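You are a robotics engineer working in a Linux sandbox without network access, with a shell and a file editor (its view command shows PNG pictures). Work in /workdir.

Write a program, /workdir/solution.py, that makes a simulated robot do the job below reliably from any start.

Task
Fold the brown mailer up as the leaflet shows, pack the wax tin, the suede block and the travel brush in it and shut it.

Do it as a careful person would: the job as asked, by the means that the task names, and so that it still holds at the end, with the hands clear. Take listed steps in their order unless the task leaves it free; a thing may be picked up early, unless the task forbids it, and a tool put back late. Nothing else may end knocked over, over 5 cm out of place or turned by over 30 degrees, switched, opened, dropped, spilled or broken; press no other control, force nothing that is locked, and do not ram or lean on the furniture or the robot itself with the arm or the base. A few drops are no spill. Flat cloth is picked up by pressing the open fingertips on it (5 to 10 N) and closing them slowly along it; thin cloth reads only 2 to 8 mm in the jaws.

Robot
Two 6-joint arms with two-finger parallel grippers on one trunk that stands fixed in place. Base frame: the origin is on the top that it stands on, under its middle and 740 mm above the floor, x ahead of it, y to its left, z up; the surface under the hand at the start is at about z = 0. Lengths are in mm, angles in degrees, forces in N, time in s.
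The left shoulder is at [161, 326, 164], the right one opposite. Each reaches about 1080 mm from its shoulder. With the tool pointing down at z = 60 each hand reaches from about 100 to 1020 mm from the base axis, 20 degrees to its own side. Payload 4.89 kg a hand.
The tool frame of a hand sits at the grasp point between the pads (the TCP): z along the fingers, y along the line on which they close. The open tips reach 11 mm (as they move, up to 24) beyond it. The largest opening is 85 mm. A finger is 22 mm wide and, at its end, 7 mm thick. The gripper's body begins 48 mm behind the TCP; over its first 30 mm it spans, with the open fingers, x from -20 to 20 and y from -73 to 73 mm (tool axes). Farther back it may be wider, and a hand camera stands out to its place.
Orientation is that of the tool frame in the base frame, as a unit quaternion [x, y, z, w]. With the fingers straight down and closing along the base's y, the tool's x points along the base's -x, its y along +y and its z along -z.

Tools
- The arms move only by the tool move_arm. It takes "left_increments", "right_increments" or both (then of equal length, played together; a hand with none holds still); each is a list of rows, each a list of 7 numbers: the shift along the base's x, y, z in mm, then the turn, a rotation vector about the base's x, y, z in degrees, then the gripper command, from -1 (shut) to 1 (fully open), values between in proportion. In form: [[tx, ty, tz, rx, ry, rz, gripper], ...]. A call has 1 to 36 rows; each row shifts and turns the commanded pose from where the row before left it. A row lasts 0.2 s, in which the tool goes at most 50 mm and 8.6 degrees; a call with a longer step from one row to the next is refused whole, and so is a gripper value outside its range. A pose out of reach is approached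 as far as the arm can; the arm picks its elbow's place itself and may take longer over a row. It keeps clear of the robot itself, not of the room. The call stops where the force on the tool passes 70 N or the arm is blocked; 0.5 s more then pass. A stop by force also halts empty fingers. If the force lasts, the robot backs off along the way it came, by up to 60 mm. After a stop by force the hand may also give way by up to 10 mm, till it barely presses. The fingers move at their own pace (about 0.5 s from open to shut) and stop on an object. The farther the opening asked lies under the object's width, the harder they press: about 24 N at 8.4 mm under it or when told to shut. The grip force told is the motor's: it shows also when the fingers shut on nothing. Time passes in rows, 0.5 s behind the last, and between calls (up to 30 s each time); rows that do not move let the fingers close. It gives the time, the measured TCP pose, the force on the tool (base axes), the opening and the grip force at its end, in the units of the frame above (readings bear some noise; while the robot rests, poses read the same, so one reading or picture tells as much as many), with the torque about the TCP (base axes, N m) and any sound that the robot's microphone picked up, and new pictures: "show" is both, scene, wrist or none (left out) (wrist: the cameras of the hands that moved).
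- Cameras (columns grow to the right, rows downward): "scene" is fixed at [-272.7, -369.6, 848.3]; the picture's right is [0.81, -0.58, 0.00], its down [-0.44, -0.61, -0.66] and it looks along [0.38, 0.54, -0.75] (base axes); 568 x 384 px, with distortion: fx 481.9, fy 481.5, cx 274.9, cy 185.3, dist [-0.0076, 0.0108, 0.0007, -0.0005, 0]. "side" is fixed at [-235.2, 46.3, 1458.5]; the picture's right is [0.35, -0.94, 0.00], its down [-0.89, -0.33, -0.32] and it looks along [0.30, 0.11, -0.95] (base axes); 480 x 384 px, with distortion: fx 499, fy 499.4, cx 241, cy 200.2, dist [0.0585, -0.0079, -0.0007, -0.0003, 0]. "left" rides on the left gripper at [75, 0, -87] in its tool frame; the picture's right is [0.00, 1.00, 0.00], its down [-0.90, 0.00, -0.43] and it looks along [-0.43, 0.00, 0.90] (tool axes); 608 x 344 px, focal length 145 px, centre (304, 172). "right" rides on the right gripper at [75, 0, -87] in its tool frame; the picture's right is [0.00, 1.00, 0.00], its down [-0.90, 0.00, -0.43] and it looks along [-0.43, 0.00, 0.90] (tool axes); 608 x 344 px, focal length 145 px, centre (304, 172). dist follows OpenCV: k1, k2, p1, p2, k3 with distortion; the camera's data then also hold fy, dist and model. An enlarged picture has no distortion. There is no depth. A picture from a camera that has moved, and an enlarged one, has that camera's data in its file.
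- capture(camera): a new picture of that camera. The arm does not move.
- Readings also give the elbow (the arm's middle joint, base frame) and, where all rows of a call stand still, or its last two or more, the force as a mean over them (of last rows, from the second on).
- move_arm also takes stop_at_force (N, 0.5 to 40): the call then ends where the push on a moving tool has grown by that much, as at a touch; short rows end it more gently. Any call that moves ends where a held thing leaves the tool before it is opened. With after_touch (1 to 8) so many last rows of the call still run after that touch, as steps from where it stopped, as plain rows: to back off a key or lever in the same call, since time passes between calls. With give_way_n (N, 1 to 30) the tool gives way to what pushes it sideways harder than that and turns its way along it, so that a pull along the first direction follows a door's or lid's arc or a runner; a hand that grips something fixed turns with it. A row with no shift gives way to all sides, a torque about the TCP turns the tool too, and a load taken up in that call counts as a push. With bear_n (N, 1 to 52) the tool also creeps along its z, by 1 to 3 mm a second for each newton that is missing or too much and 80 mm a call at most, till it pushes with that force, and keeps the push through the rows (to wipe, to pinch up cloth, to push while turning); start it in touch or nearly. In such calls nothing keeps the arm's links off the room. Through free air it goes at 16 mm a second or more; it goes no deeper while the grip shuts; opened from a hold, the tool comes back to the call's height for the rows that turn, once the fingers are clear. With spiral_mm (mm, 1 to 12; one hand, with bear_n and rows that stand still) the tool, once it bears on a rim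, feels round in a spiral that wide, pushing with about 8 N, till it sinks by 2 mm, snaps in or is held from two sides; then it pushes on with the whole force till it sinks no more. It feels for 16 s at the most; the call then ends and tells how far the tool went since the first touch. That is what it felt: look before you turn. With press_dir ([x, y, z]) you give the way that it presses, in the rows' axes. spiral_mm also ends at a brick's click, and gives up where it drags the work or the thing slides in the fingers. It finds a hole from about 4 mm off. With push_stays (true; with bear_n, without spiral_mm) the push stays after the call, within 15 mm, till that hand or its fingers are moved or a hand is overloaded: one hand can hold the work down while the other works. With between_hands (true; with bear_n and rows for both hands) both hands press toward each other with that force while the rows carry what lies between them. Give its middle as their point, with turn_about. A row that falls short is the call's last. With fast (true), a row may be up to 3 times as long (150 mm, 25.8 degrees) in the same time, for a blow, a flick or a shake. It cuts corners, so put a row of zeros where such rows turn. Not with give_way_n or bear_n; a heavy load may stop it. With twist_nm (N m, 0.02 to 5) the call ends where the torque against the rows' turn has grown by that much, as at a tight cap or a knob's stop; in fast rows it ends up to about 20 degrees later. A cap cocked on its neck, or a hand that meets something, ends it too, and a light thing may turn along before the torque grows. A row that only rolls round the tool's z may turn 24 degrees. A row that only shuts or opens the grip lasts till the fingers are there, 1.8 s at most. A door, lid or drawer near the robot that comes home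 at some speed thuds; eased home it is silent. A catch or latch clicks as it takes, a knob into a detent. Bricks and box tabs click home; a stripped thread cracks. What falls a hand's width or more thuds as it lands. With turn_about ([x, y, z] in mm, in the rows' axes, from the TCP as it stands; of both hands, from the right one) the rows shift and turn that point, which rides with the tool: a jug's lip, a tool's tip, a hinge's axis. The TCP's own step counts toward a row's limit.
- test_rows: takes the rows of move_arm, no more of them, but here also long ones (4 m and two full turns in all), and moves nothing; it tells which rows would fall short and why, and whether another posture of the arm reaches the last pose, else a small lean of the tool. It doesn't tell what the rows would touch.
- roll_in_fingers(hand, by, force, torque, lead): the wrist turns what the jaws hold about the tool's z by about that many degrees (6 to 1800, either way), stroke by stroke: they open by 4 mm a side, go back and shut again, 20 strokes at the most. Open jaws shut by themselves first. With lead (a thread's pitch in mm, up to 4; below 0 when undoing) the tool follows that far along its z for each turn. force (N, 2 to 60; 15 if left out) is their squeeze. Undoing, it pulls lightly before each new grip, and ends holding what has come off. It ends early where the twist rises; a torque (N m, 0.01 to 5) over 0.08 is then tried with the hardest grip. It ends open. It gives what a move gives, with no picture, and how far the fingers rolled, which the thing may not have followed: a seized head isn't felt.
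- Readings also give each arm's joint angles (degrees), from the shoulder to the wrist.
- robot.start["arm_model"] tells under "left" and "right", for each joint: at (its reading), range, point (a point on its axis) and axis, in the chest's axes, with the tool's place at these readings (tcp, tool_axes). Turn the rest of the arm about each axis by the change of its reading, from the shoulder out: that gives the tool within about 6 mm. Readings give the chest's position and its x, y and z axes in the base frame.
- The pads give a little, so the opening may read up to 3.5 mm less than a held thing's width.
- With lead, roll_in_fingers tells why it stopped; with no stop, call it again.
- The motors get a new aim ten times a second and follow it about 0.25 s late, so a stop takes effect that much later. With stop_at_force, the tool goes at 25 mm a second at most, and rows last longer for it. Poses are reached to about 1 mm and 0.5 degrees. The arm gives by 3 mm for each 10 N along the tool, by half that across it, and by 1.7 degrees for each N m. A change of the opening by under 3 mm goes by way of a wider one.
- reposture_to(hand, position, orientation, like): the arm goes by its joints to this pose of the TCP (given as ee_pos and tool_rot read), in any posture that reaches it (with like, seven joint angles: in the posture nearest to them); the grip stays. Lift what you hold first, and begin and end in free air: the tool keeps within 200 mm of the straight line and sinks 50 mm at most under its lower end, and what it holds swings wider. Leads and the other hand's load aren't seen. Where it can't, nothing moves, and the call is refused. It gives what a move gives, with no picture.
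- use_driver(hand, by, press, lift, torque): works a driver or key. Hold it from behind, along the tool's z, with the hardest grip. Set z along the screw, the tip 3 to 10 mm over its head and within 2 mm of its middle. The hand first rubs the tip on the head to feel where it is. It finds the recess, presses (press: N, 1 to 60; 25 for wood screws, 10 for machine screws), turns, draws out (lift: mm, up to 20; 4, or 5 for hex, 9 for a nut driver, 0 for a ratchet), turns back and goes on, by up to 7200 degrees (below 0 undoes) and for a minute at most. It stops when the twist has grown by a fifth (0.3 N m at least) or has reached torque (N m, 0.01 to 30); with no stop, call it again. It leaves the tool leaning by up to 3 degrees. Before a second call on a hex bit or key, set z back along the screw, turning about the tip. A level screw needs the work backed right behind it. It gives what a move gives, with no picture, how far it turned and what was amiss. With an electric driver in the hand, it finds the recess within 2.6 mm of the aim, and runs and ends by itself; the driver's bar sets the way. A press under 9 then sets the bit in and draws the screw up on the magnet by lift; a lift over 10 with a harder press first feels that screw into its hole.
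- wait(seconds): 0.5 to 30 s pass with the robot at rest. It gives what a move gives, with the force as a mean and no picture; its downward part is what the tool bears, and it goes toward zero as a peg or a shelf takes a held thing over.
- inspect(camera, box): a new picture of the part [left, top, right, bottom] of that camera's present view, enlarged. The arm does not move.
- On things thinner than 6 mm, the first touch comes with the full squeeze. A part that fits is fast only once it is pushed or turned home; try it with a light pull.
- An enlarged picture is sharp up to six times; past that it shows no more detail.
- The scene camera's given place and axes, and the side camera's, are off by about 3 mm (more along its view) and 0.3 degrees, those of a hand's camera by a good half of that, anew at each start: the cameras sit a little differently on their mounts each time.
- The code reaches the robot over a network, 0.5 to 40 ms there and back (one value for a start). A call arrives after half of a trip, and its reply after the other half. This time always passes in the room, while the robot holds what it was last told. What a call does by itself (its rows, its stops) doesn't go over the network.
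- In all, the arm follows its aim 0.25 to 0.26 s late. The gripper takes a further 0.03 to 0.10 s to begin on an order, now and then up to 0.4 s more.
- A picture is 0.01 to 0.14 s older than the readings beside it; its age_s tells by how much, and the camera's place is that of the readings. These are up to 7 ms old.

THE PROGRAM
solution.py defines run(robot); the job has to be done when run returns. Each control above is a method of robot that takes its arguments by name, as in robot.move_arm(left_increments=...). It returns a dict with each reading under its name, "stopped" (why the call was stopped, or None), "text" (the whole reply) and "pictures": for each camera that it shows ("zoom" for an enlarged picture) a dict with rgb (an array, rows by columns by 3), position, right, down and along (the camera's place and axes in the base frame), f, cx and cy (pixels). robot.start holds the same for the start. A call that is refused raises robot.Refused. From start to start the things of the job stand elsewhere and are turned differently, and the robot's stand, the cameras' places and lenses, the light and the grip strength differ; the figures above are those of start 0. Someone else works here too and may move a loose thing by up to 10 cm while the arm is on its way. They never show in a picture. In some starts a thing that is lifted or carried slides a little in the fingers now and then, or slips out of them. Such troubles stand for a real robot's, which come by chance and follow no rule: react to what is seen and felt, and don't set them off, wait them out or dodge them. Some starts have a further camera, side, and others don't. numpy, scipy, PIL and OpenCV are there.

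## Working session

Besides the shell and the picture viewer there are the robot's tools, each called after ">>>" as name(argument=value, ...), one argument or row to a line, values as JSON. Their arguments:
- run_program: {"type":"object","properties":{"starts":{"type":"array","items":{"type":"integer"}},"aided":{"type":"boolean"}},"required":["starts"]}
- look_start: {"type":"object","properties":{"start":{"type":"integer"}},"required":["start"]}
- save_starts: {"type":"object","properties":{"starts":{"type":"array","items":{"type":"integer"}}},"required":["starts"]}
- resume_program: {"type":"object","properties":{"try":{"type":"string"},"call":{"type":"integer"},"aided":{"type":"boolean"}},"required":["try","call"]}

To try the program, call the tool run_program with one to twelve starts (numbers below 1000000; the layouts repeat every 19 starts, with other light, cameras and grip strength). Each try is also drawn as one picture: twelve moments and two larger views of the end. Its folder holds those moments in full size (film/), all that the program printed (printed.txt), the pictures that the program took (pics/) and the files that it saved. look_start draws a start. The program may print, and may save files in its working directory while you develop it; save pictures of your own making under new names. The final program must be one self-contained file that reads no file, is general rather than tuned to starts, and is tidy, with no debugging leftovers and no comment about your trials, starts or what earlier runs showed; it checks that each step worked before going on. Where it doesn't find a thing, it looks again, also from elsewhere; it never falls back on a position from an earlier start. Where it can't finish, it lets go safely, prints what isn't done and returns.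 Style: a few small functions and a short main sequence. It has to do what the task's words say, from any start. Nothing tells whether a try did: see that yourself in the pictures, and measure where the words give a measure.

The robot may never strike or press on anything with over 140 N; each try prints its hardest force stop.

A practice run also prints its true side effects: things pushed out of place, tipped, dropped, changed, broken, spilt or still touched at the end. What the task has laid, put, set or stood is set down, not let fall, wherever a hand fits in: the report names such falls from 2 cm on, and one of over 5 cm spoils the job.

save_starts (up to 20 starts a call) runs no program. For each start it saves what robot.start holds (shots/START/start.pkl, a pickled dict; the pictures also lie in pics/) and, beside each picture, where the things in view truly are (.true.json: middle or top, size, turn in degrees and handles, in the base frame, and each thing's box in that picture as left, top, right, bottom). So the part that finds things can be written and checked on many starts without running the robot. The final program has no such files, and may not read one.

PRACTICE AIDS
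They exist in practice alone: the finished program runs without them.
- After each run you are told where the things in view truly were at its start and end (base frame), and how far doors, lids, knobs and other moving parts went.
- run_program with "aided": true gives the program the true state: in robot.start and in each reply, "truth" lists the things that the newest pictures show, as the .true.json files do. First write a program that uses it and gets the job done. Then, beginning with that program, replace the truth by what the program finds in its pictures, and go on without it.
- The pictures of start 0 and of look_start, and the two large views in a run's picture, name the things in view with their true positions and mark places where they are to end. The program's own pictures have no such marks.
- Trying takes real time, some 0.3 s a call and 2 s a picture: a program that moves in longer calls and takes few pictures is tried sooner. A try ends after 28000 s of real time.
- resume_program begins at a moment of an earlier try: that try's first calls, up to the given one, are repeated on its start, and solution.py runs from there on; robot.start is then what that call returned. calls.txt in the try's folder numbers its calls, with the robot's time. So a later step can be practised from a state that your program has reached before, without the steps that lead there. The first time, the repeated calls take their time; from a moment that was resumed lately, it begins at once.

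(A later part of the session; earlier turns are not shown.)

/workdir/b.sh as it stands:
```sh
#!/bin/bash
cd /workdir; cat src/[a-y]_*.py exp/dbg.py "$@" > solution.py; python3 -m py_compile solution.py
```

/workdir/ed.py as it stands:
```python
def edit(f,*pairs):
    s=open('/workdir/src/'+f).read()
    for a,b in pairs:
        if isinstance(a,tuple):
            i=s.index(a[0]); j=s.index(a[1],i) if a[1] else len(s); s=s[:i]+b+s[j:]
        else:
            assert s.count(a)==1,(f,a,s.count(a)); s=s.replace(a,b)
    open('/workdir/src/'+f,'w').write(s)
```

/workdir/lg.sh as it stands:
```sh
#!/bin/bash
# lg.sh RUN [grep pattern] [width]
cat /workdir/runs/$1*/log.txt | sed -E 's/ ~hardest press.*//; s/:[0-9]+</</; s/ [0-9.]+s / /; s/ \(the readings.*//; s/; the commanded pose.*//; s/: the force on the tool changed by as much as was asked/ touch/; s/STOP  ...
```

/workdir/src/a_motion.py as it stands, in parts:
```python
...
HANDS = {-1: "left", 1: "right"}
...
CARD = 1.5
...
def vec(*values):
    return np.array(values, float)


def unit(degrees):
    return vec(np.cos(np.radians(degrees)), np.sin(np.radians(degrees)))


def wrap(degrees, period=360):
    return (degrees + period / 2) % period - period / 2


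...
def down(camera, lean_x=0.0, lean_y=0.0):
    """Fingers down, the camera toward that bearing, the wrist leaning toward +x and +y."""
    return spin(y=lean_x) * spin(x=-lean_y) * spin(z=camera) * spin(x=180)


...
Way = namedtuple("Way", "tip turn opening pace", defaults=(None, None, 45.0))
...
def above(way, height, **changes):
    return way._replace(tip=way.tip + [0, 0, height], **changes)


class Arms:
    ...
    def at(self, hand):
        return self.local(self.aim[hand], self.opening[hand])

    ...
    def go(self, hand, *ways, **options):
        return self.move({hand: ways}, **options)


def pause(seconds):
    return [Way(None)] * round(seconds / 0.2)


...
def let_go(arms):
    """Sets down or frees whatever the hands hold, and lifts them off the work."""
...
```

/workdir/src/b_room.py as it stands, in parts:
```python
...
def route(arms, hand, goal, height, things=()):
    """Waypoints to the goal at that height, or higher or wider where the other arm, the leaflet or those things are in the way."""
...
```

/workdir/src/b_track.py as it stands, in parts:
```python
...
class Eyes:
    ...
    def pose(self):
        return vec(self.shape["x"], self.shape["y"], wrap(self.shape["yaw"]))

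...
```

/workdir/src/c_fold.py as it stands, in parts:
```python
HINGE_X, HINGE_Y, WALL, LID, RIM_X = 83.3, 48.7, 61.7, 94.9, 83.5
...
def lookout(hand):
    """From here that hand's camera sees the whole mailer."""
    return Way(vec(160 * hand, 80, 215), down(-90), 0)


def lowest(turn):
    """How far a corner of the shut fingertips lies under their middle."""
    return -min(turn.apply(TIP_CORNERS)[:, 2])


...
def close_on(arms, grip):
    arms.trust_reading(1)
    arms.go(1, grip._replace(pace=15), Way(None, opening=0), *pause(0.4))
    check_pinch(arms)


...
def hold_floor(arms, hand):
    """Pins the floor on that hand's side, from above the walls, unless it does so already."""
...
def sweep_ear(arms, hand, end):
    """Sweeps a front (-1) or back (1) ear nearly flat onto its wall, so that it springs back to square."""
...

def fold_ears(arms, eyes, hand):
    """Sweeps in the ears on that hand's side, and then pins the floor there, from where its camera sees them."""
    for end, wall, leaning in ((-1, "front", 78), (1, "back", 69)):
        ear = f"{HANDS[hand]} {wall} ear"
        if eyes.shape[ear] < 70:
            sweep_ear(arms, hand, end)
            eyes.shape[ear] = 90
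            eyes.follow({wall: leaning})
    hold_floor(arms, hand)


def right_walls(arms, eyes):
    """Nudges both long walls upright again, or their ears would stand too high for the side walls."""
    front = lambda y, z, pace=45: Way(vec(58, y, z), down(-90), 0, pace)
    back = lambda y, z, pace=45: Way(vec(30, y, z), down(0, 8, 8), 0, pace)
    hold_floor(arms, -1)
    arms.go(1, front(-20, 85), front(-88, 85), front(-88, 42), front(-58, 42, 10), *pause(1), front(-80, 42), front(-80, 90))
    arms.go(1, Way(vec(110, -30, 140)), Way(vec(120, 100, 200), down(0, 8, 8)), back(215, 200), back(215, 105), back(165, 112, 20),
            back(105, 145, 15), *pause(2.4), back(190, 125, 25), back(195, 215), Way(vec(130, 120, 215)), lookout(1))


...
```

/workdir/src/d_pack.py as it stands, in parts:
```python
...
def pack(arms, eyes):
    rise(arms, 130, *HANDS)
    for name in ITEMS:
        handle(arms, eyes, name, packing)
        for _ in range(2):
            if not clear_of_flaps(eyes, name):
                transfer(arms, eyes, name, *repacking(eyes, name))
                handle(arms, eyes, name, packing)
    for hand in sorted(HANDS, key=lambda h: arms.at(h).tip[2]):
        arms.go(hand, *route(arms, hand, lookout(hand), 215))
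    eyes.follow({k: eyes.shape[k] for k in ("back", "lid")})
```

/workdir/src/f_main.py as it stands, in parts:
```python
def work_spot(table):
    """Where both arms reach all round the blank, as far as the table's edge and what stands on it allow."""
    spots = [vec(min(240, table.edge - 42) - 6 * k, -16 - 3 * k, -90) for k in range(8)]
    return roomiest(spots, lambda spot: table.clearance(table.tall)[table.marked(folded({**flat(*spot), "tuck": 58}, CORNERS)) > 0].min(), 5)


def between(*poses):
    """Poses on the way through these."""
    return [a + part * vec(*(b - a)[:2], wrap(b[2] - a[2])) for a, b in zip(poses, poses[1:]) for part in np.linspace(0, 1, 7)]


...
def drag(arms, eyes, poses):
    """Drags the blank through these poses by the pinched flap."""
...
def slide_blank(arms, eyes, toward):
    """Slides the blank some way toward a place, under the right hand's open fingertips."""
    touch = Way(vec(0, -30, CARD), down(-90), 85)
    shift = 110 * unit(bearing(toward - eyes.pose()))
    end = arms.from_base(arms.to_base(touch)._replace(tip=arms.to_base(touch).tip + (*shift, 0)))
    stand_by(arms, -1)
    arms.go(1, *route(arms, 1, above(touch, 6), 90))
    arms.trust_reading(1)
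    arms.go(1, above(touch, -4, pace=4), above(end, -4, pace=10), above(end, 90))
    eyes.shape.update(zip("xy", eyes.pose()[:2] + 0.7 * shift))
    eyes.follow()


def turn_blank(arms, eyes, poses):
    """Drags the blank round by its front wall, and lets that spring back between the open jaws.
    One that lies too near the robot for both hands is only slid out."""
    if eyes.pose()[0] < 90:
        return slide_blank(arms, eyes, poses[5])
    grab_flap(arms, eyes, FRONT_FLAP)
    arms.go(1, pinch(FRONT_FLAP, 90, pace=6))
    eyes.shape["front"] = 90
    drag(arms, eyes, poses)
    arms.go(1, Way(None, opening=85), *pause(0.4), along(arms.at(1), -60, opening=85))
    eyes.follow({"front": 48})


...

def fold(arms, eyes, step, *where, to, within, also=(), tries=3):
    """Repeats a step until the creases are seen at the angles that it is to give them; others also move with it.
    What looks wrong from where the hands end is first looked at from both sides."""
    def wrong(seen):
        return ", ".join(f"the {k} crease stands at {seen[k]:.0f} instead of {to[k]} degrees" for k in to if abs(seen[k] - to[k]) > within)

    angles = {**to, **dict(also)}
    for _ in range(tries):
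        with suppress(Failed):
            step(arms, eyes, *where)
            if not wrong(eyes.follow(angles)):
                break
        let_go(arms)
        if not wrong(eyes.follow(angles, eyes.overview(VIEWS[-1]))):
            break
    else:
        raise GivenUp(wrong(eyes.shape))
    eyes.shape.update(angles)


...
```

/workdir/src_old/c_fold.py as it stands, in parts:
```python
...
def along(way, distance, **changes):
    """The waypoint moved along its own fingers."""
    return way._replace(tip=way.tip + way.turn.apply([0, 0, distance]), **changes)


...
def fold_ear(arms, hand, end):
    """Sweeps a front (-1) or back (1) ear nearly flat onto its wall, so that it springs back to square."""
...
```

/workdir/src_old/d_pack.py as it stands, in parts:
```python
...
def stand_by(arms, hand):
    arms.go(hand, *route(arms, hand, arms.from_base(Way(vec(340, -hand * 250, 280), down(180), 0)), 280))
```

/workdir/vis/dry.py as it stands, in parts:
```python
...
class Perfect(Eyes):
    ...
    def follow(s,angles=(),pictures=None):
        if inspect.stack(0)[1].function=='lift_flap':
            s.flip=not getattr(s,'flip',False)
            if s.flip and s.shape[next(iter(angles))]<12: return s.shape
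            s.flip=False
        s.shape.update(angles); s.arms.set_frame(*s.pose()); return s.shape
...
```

```bash
cd /workdir && ./lg.sh 037_start111 '^[0-9]+ [A-Z]|STOP|~' 200 | awk '$1<=315' | head -70
```

```text
6 SEE survey<run p2 [39 -173 107] 321/491 err[ 3.1 -0.7 -0.1]
6 SEARCH survey<run p6 wax tin [ 10. 140.   0.] sc[0.42] err[ 5. -1.  0.] z9
6 SEARCH survey<run p6 suede block [ 180. -355.  150.] sc[0.54] err[  1.   9. -12.] z8
6 SEARCH survey<run p6 travel brush [120. 245. 170.] sc[0.61] err[ 2. -2.  0.] z11
16 LOOK relocate<pick p9 wax tin [ -0.5 141.    0. ] sc[0.8, 0.75] err[-5.5  0.   0. ] z9
31   c14 lower<set_down L[425 -296 8] e[-1.5 -0.2 9.8] o51.4 STOP row 19 (left hand) touch
33 SEE set_down<transfer p16 [36 -175 107] 58/59 err[ 2.2  2.3 -0.1]
33 LOOK relocate<set_down p16 wax tin [196.8 321.    0. ] sc[1.03, 0.96] err[-0.2 -2.   0. ] z9
44 LOOK relocate<pick p20 suede block [ 179.  -362.5  161. ] sc[1.17, 1.27] err[ 0.   1.5 -1. ] z8
47   c22 pick<transfer R[-215 -87 33] e[5.7 -4.6 -26.3] ~right hand out of reach, approached as far as the arm can: row 3 (row 3: the arm would meet the robot's body; short by 8.0 mm and 0.0 degrees)
47 FAILED pick<transfer out of reach
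56 LOOK relocate<pick p27 suede block [ 178. -364.  163.] sc[1.01, 1.16] err[-1.  0.  1.] z8
71   c32 lower<set_down R[-532 -13 11] e[-1. -2.2 8.3] o26.8 STOP row 19 (right hand) touch
73 SEE set_down<transfer p34 [39 -174 107] 72/89 err[ 2.1 -1.  -0.1]
73 LOOK relocate<set_down p34 suede block [ 200.8 -681.5   45.5] sc[0.85, 0.96] err[-1.2 -0.5  0.5] z8
85 LOOK relocate<pick p38 travel brush [119.  247.  171.5] sc[0.81, 0.9] err[1.  0.  1.5] z11
97   c43 lower<set_down L[543 -333 8] e[1.4 -2.1 5.8] o28.2 STOP row 19 (left hand) touch
99 SEE set_down<transfer p45 [36 -174 107] 61/62 err[ 2.4  2.4 -0.1]
99 LOOK relocate<set_down p45 travel brush [199.5 445.3 135.5] sc[0.88, 1.05] err[0.5 0.3 0.5] z11
115   c50 slide_blank<turn_blank R[0 -30 10] e[-34.5 104.1 -81.2] ~right hand out of reach, approached as far as the arm can: row 1 (row 1: the arm would meet the robot's body; short by 3.0 mm and 0.0
115 FAILED slide_blank<turn_blank out of reach
118 SEE fetch_blank<fold_back_wall p54 [38 -177 107] 169/192 err[-0.2  2.   0.3] front=-5(0)
124 SEE slide_blank<turn_blank p58 [102 -144 108] 197/228 err[-1.2  1.6  0.5]
156 SEE grab_flap<turn_blank p65 [102 -142 107] 187/225 err[ 0.4  1.  -0.1]
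160 SEE lift_flap<grab_flap p70 [102 -143 107] 184/195 err[ 0.7  0.8 -0. ] front=3(0)
168 SEE lift_flap<grab_flap p77 [102 -144 107] 170/182 err[0.3 0.5 0.1] front=27(25)
198 SEE drag<turn_blank p97 [130 97 211] 304/328 err[4.1 0.5 0.6]
201 SEE turn_blank<fetch_blank p100 [139 86 209] 234/292 err[ 2.5 -1.2  0.2] front=51(48)
203   c102 stand_by<grab_flap R[-30 -65 92] e[30.6 -376.5 -187.8] ~right hand out of reach, approached as far as the arm can: row 1 (row 1: the arm would meet the other arm; short by 35.0 mm and 0.0 d
203 FAILED stand_by<grab_flap out of reach
204   c103 let_go<fetch_blank R[-29 -65 92] e[0.2 0.2 -45.3] ~right hand out of reach, approached as far as the arm can: row 1 (row 1: the arm would meet the other arm; short by 15.0 mm and 0.0 degree
204 FAILED let_go<fetch_blank out of reach
205   c105 let_go<fetch_blank R[-29 -65 92] e[0. 0. -38.] ~right hand out of reach, approached as far as the arm can: row 1 (row 1: the arm would meet the other arm; short by 37.0 mm and 0.0 degrees)
205 FAILED let_go<fetch_blank out of reach
205 SEE fetch_blank<fold_back_wall p106 [139 85 209] 233/292 err[ 2.7 -0.9  0.3] tuck=-1
206   c108 stand_by<grab_flap R[-30 -65 94] e[29.6 -376.7 -185.7] ~right hand out of reach, approached as far as the arm can: row 1 (row 1: the arm would meet the other arm; short by 36.0 mm and 0.0 d
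206 FAILED stand_by<grab_flap out of reach
207   c109 let_go<fetch_blank R[-30 -66 95] e[0.4 0. -44.1] ~right hand out of reach, approached as far as the arm can: row 1 (row 1: the arm would meet the other arm; short by 14.0 mm and 0.0 degrees
207 FAILED let_go<fetch_blank out of reach
209   c111 let_go<fetch_blank R[-30 -66 95] e[0. 0. -34.8] ~right hand out of reach, approached as far as the arm can: row 1 (row 1: the arm would meet the other arm; short by 33.0 mm and 0.0 degrees)
209 FAILED let_go<fetch_blank out of reach
209 SEE fetch_blank<fold_back_wall p112 [140 85 209] 239/296 err[ 2.6 -0.8  0.3] tuck=-0
211   c114 stand_by<grab_flap R[-30 -66 95] e[30. -376.7 -184.8] ~right hand out of reach, approached as far as the arm can: row 1 (row 1: the arm would meet the other arm; short by 38.0 mm and 0.0 de
211 FAILED stand_by<grab_flap out of reach
213 SEE fetch_blank<fold_back_wall p118 [139 85 209] 251/314 err[ 2.6 -1.   0.5] tuck=-1
237 SEE grab_flap<fetch_blank p124 [143 85 209] 102/133 err[-0.3  0.7 -0.1]
241 SEE lift_flap<grab_flap p130 [142 85 209] 75/100 err[ 0.1  0.2 -0. ] tuck=-1(0)
250 SEE lift_flap<grab_flap p137 [142 85 208] 82/101 err[1.  0.1 0.3] tuck=24(25)
277 SEE drag<fetch_blank p156 [230 -14 -90] 317/385 err[-0.4 -2.8  0.1]
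281 SEE fold_back_wall<fold p159 [230 -13 -90] 277/309 err[-0.5 -3.1 -0.2]
311 SEE fold<fold_tray p171 [230 -13 -90] 197/248 err[-1.1 -3.8 -0.2] back=81(81) lid=-41(-42) tuck=66 Lbe=-20(-13) Rbe=-22(-13)
```

```bash
cd /workdir && grep -n "^def " src/c_fold.py src/f_main.py | awk -F'[: (]' '{printf "%s:%s ", $1,$4} END{print ""}' | sed 's#src/##g' && python3 - <<'E'
from ed import edit
edit('f_main.py',("min(240, table.edge - 42)","min(240, table.edge - 65)"),
 ("Way(vec(0, -30, CARD), down(-90), 85)","Way(vec(25, -30, CARD), down(-90), 85)"),
 ("along(arms.at(1), -60, opening=85))\n","along(arms.at(1), -60, opening=85), Way(vec(0, 60, 110)))\n"))
E
cd vis && time python3 dry.py 16,11
```

```text
c_fold.py:outward c_fold.py:lookout c_fold.py:lowest c_fold.py:bearing_on c_fold.py:press c_fold.py:bear c_fold.py:swing c_fold.py:beside c_fold.py:catch_edge c_fold.py:lift_flap c_fold.py:get_under c_fold.py:pinch c_fold.py:on_flap c_fold.py:plan_grab c_fold.py:check_pinch c_fold.py:close_on c_fold.py:grab_flap c_fold.py:chain c_fold.py:chain_angles c_fold.py:grab_raised_tuck c_fold.py:pull_taut c_fold.py:fold_back_wall c_fold.py:fold_front_wall c_fold.py:hold_floor c_fold.py:sweep_ear c_fold.py:fold_ears c_fold.py:right_walls c_fold.py:side_angles c_fold.py:lift_side c_fold.py:push_till_click c_fold.py:roll_side c_fold.py:press_tabs c_fold.py:fold_side f_main.py:work_spot f_main.py:between f_main.py:drags f_main.py:drag f_main.py:slide_blank f_main.py:turn_blank f_main.py:fetch_blank f_main.py:fold f_main.py:both f_main.py:fold_tray f_main.py:close_box f_main.py:run 
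16 t704 c25 tin-20/40>220,320 block50/21>220,-640 brush50/34>220,440 tin-20/35>220,180 tin0/29 block-10/29 brush-32/26>220,180 brush0/24  ! fold_back_wall:lmast=-5 crease_tuck:lmast=-7
11 t646 c18 brush-20/28>260,340 tin-32/23>260,180 tin0/49 block-20/26>260,-220 block-10/26 brush-20/48>260,200 brush0/32  ! 
real	0m25.380s
user	0m42.060s
sys	0m0.200s
```

```bash
cd /workdir && python3 - <<'E'
from ed import edit
edit('f_main.py',("min(240, table.edge - 65)","min(240, table.edge - 60)"),
 ("def fold(arms, eyes, step","""def recentre(arms, eyes):
    \"\"\"Drags the open tray back to the work spot by its front wall, if it has strayed.\"\"\"
    work, front = work_spot(eyes.table), eyes.shape["front"]
    if front > 60 and eyes.shape["lid"] < 10 and (np.abs(wrap(eyes.pose() - work)) > (22, 22, 10)).any():
        grip = Way(vec(30, -HINGE_Y - 40 * unit(front)[0], 38), down(0), 40)
        let_go(arms)
        stand_by(arms, -1)
        arms.go(1, *route(arms, 1, above(grip, 45), 130))
        close_on(arms, grip)
        drag(arms, eyes, between(eyes.pose(), work)[1:])
        arms.go(1, Way(None, opening=40), *pause(0.4), above(arms.at(1), 70, opening=40))
        look_out(arms)
        eyes.follow({"front": front})


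def fold(arms, eyes, step"""),
 ("""        with suppress(Failed):
            step(arms""","""        with suppress(Failed):
            recentre(arms, eyes)
            step(arms"""))
edit('c_fold.py',("""def lowest(turn)""","""def look_out(arms):
    for hand in sorted(HANDS, key=lambda h: arms.at(h).tip[2]):
        arms.go(hand, *route(arms, hand, lookout(hand), 215))


def lowest(turn)"""),
(("def fold_ears(","def right_walls"),'''def fold_ear(arms, eyes, hand, end):
    """An ear that jams is not creased but pushes the tray along; then it is swept again."""
    wall, leaning = ("front", 78) if end < 0 else ("back", 69)
    for _ in range(3):
        before = eyes.pose()
        sweep_ear(arms, hand, end)
        eyes.shape[f"{HANDS[hand]} {wall} ear"] = 90
        eyes.follow({wall: leaning})
        if np.abs(wrap(eyes.pose() - before)).max() < 13:
            return
        recentre(arms, eyes)


def fold_ears(arms, eyes, hand):
    """Folds in the ears on that hand's side, and then pins the floor there, from where its camera sees them."""
    for end, wall in ((-1, "front"), (1, "back")):
        if eyes.shape[f"{HANDS[hand]} {wall} ear"] < 70:
            fold_ear(arms, eyes, hand, end)
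    hold_floor(arms, hand)


'''))
edit('d_pack.py',("""    for hand in sorted(HANDS, key=lambda h: arms.at(h).tip[2]):
        arms.go(hand, *route(arms, hand, lookout(hand), 215))
""","    look_out(arms)\n"))
E
cat ed.py; grep -n "def right_walls" -B3 src/c_fold.py
cat > exp/offset.py <<'E'

# experiment: leave the blank off the work spot in some starts
_fb=fetch_blank; _ws=work_spot
def fetch_blank(arms,eyes):
    global work_spot
    if eyes.table.edge>400 and eyes.pose()[1]<0: work_spot=lambda t:_ws(t)+(20,-25,12)
    _fb(arms,eyes); work_spot=_ws
_ff=fold_front_wall
E
./b.sh exp/offset.py; cd vis; python3 dry.py 16,9
```

```text
def edit(f,*pairs):
    s=open('/workdir/src/'+f).read()
    for a,b in pairs:
        if isinstance(a,tuple):
            i=s.index(a[0]); j=s.index(a[1],i) if a[1] else len(s); s=s[:i]+b+s[j:]
        else:
            assert s.count(a)==1,(f,a,s.count(a)); s=s.replace(a,b)
    open('/workdir/src/'+f,'w').write(s)
257-    hold_floor(arms, hand)
258-
259-
260:def right_walls(arms, eyes):
16 t705 c24 tin-20/40>220,320 block50/21>220,-640 brush50/34>220,440 tin-20/35>220,180 tin0/29 block-10/29 brush-32/26>220,180 brush0/28  ! fold_back_wall:lmast=-1 crease_tuck:lmast=-3
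9 t551 c16 tin-20/67>340,-280 brush-32/45>440,-240 tin0/49 block50/19>280,220 block-10/20 brush0/80  ! fold_wing:lleaf=-1
```

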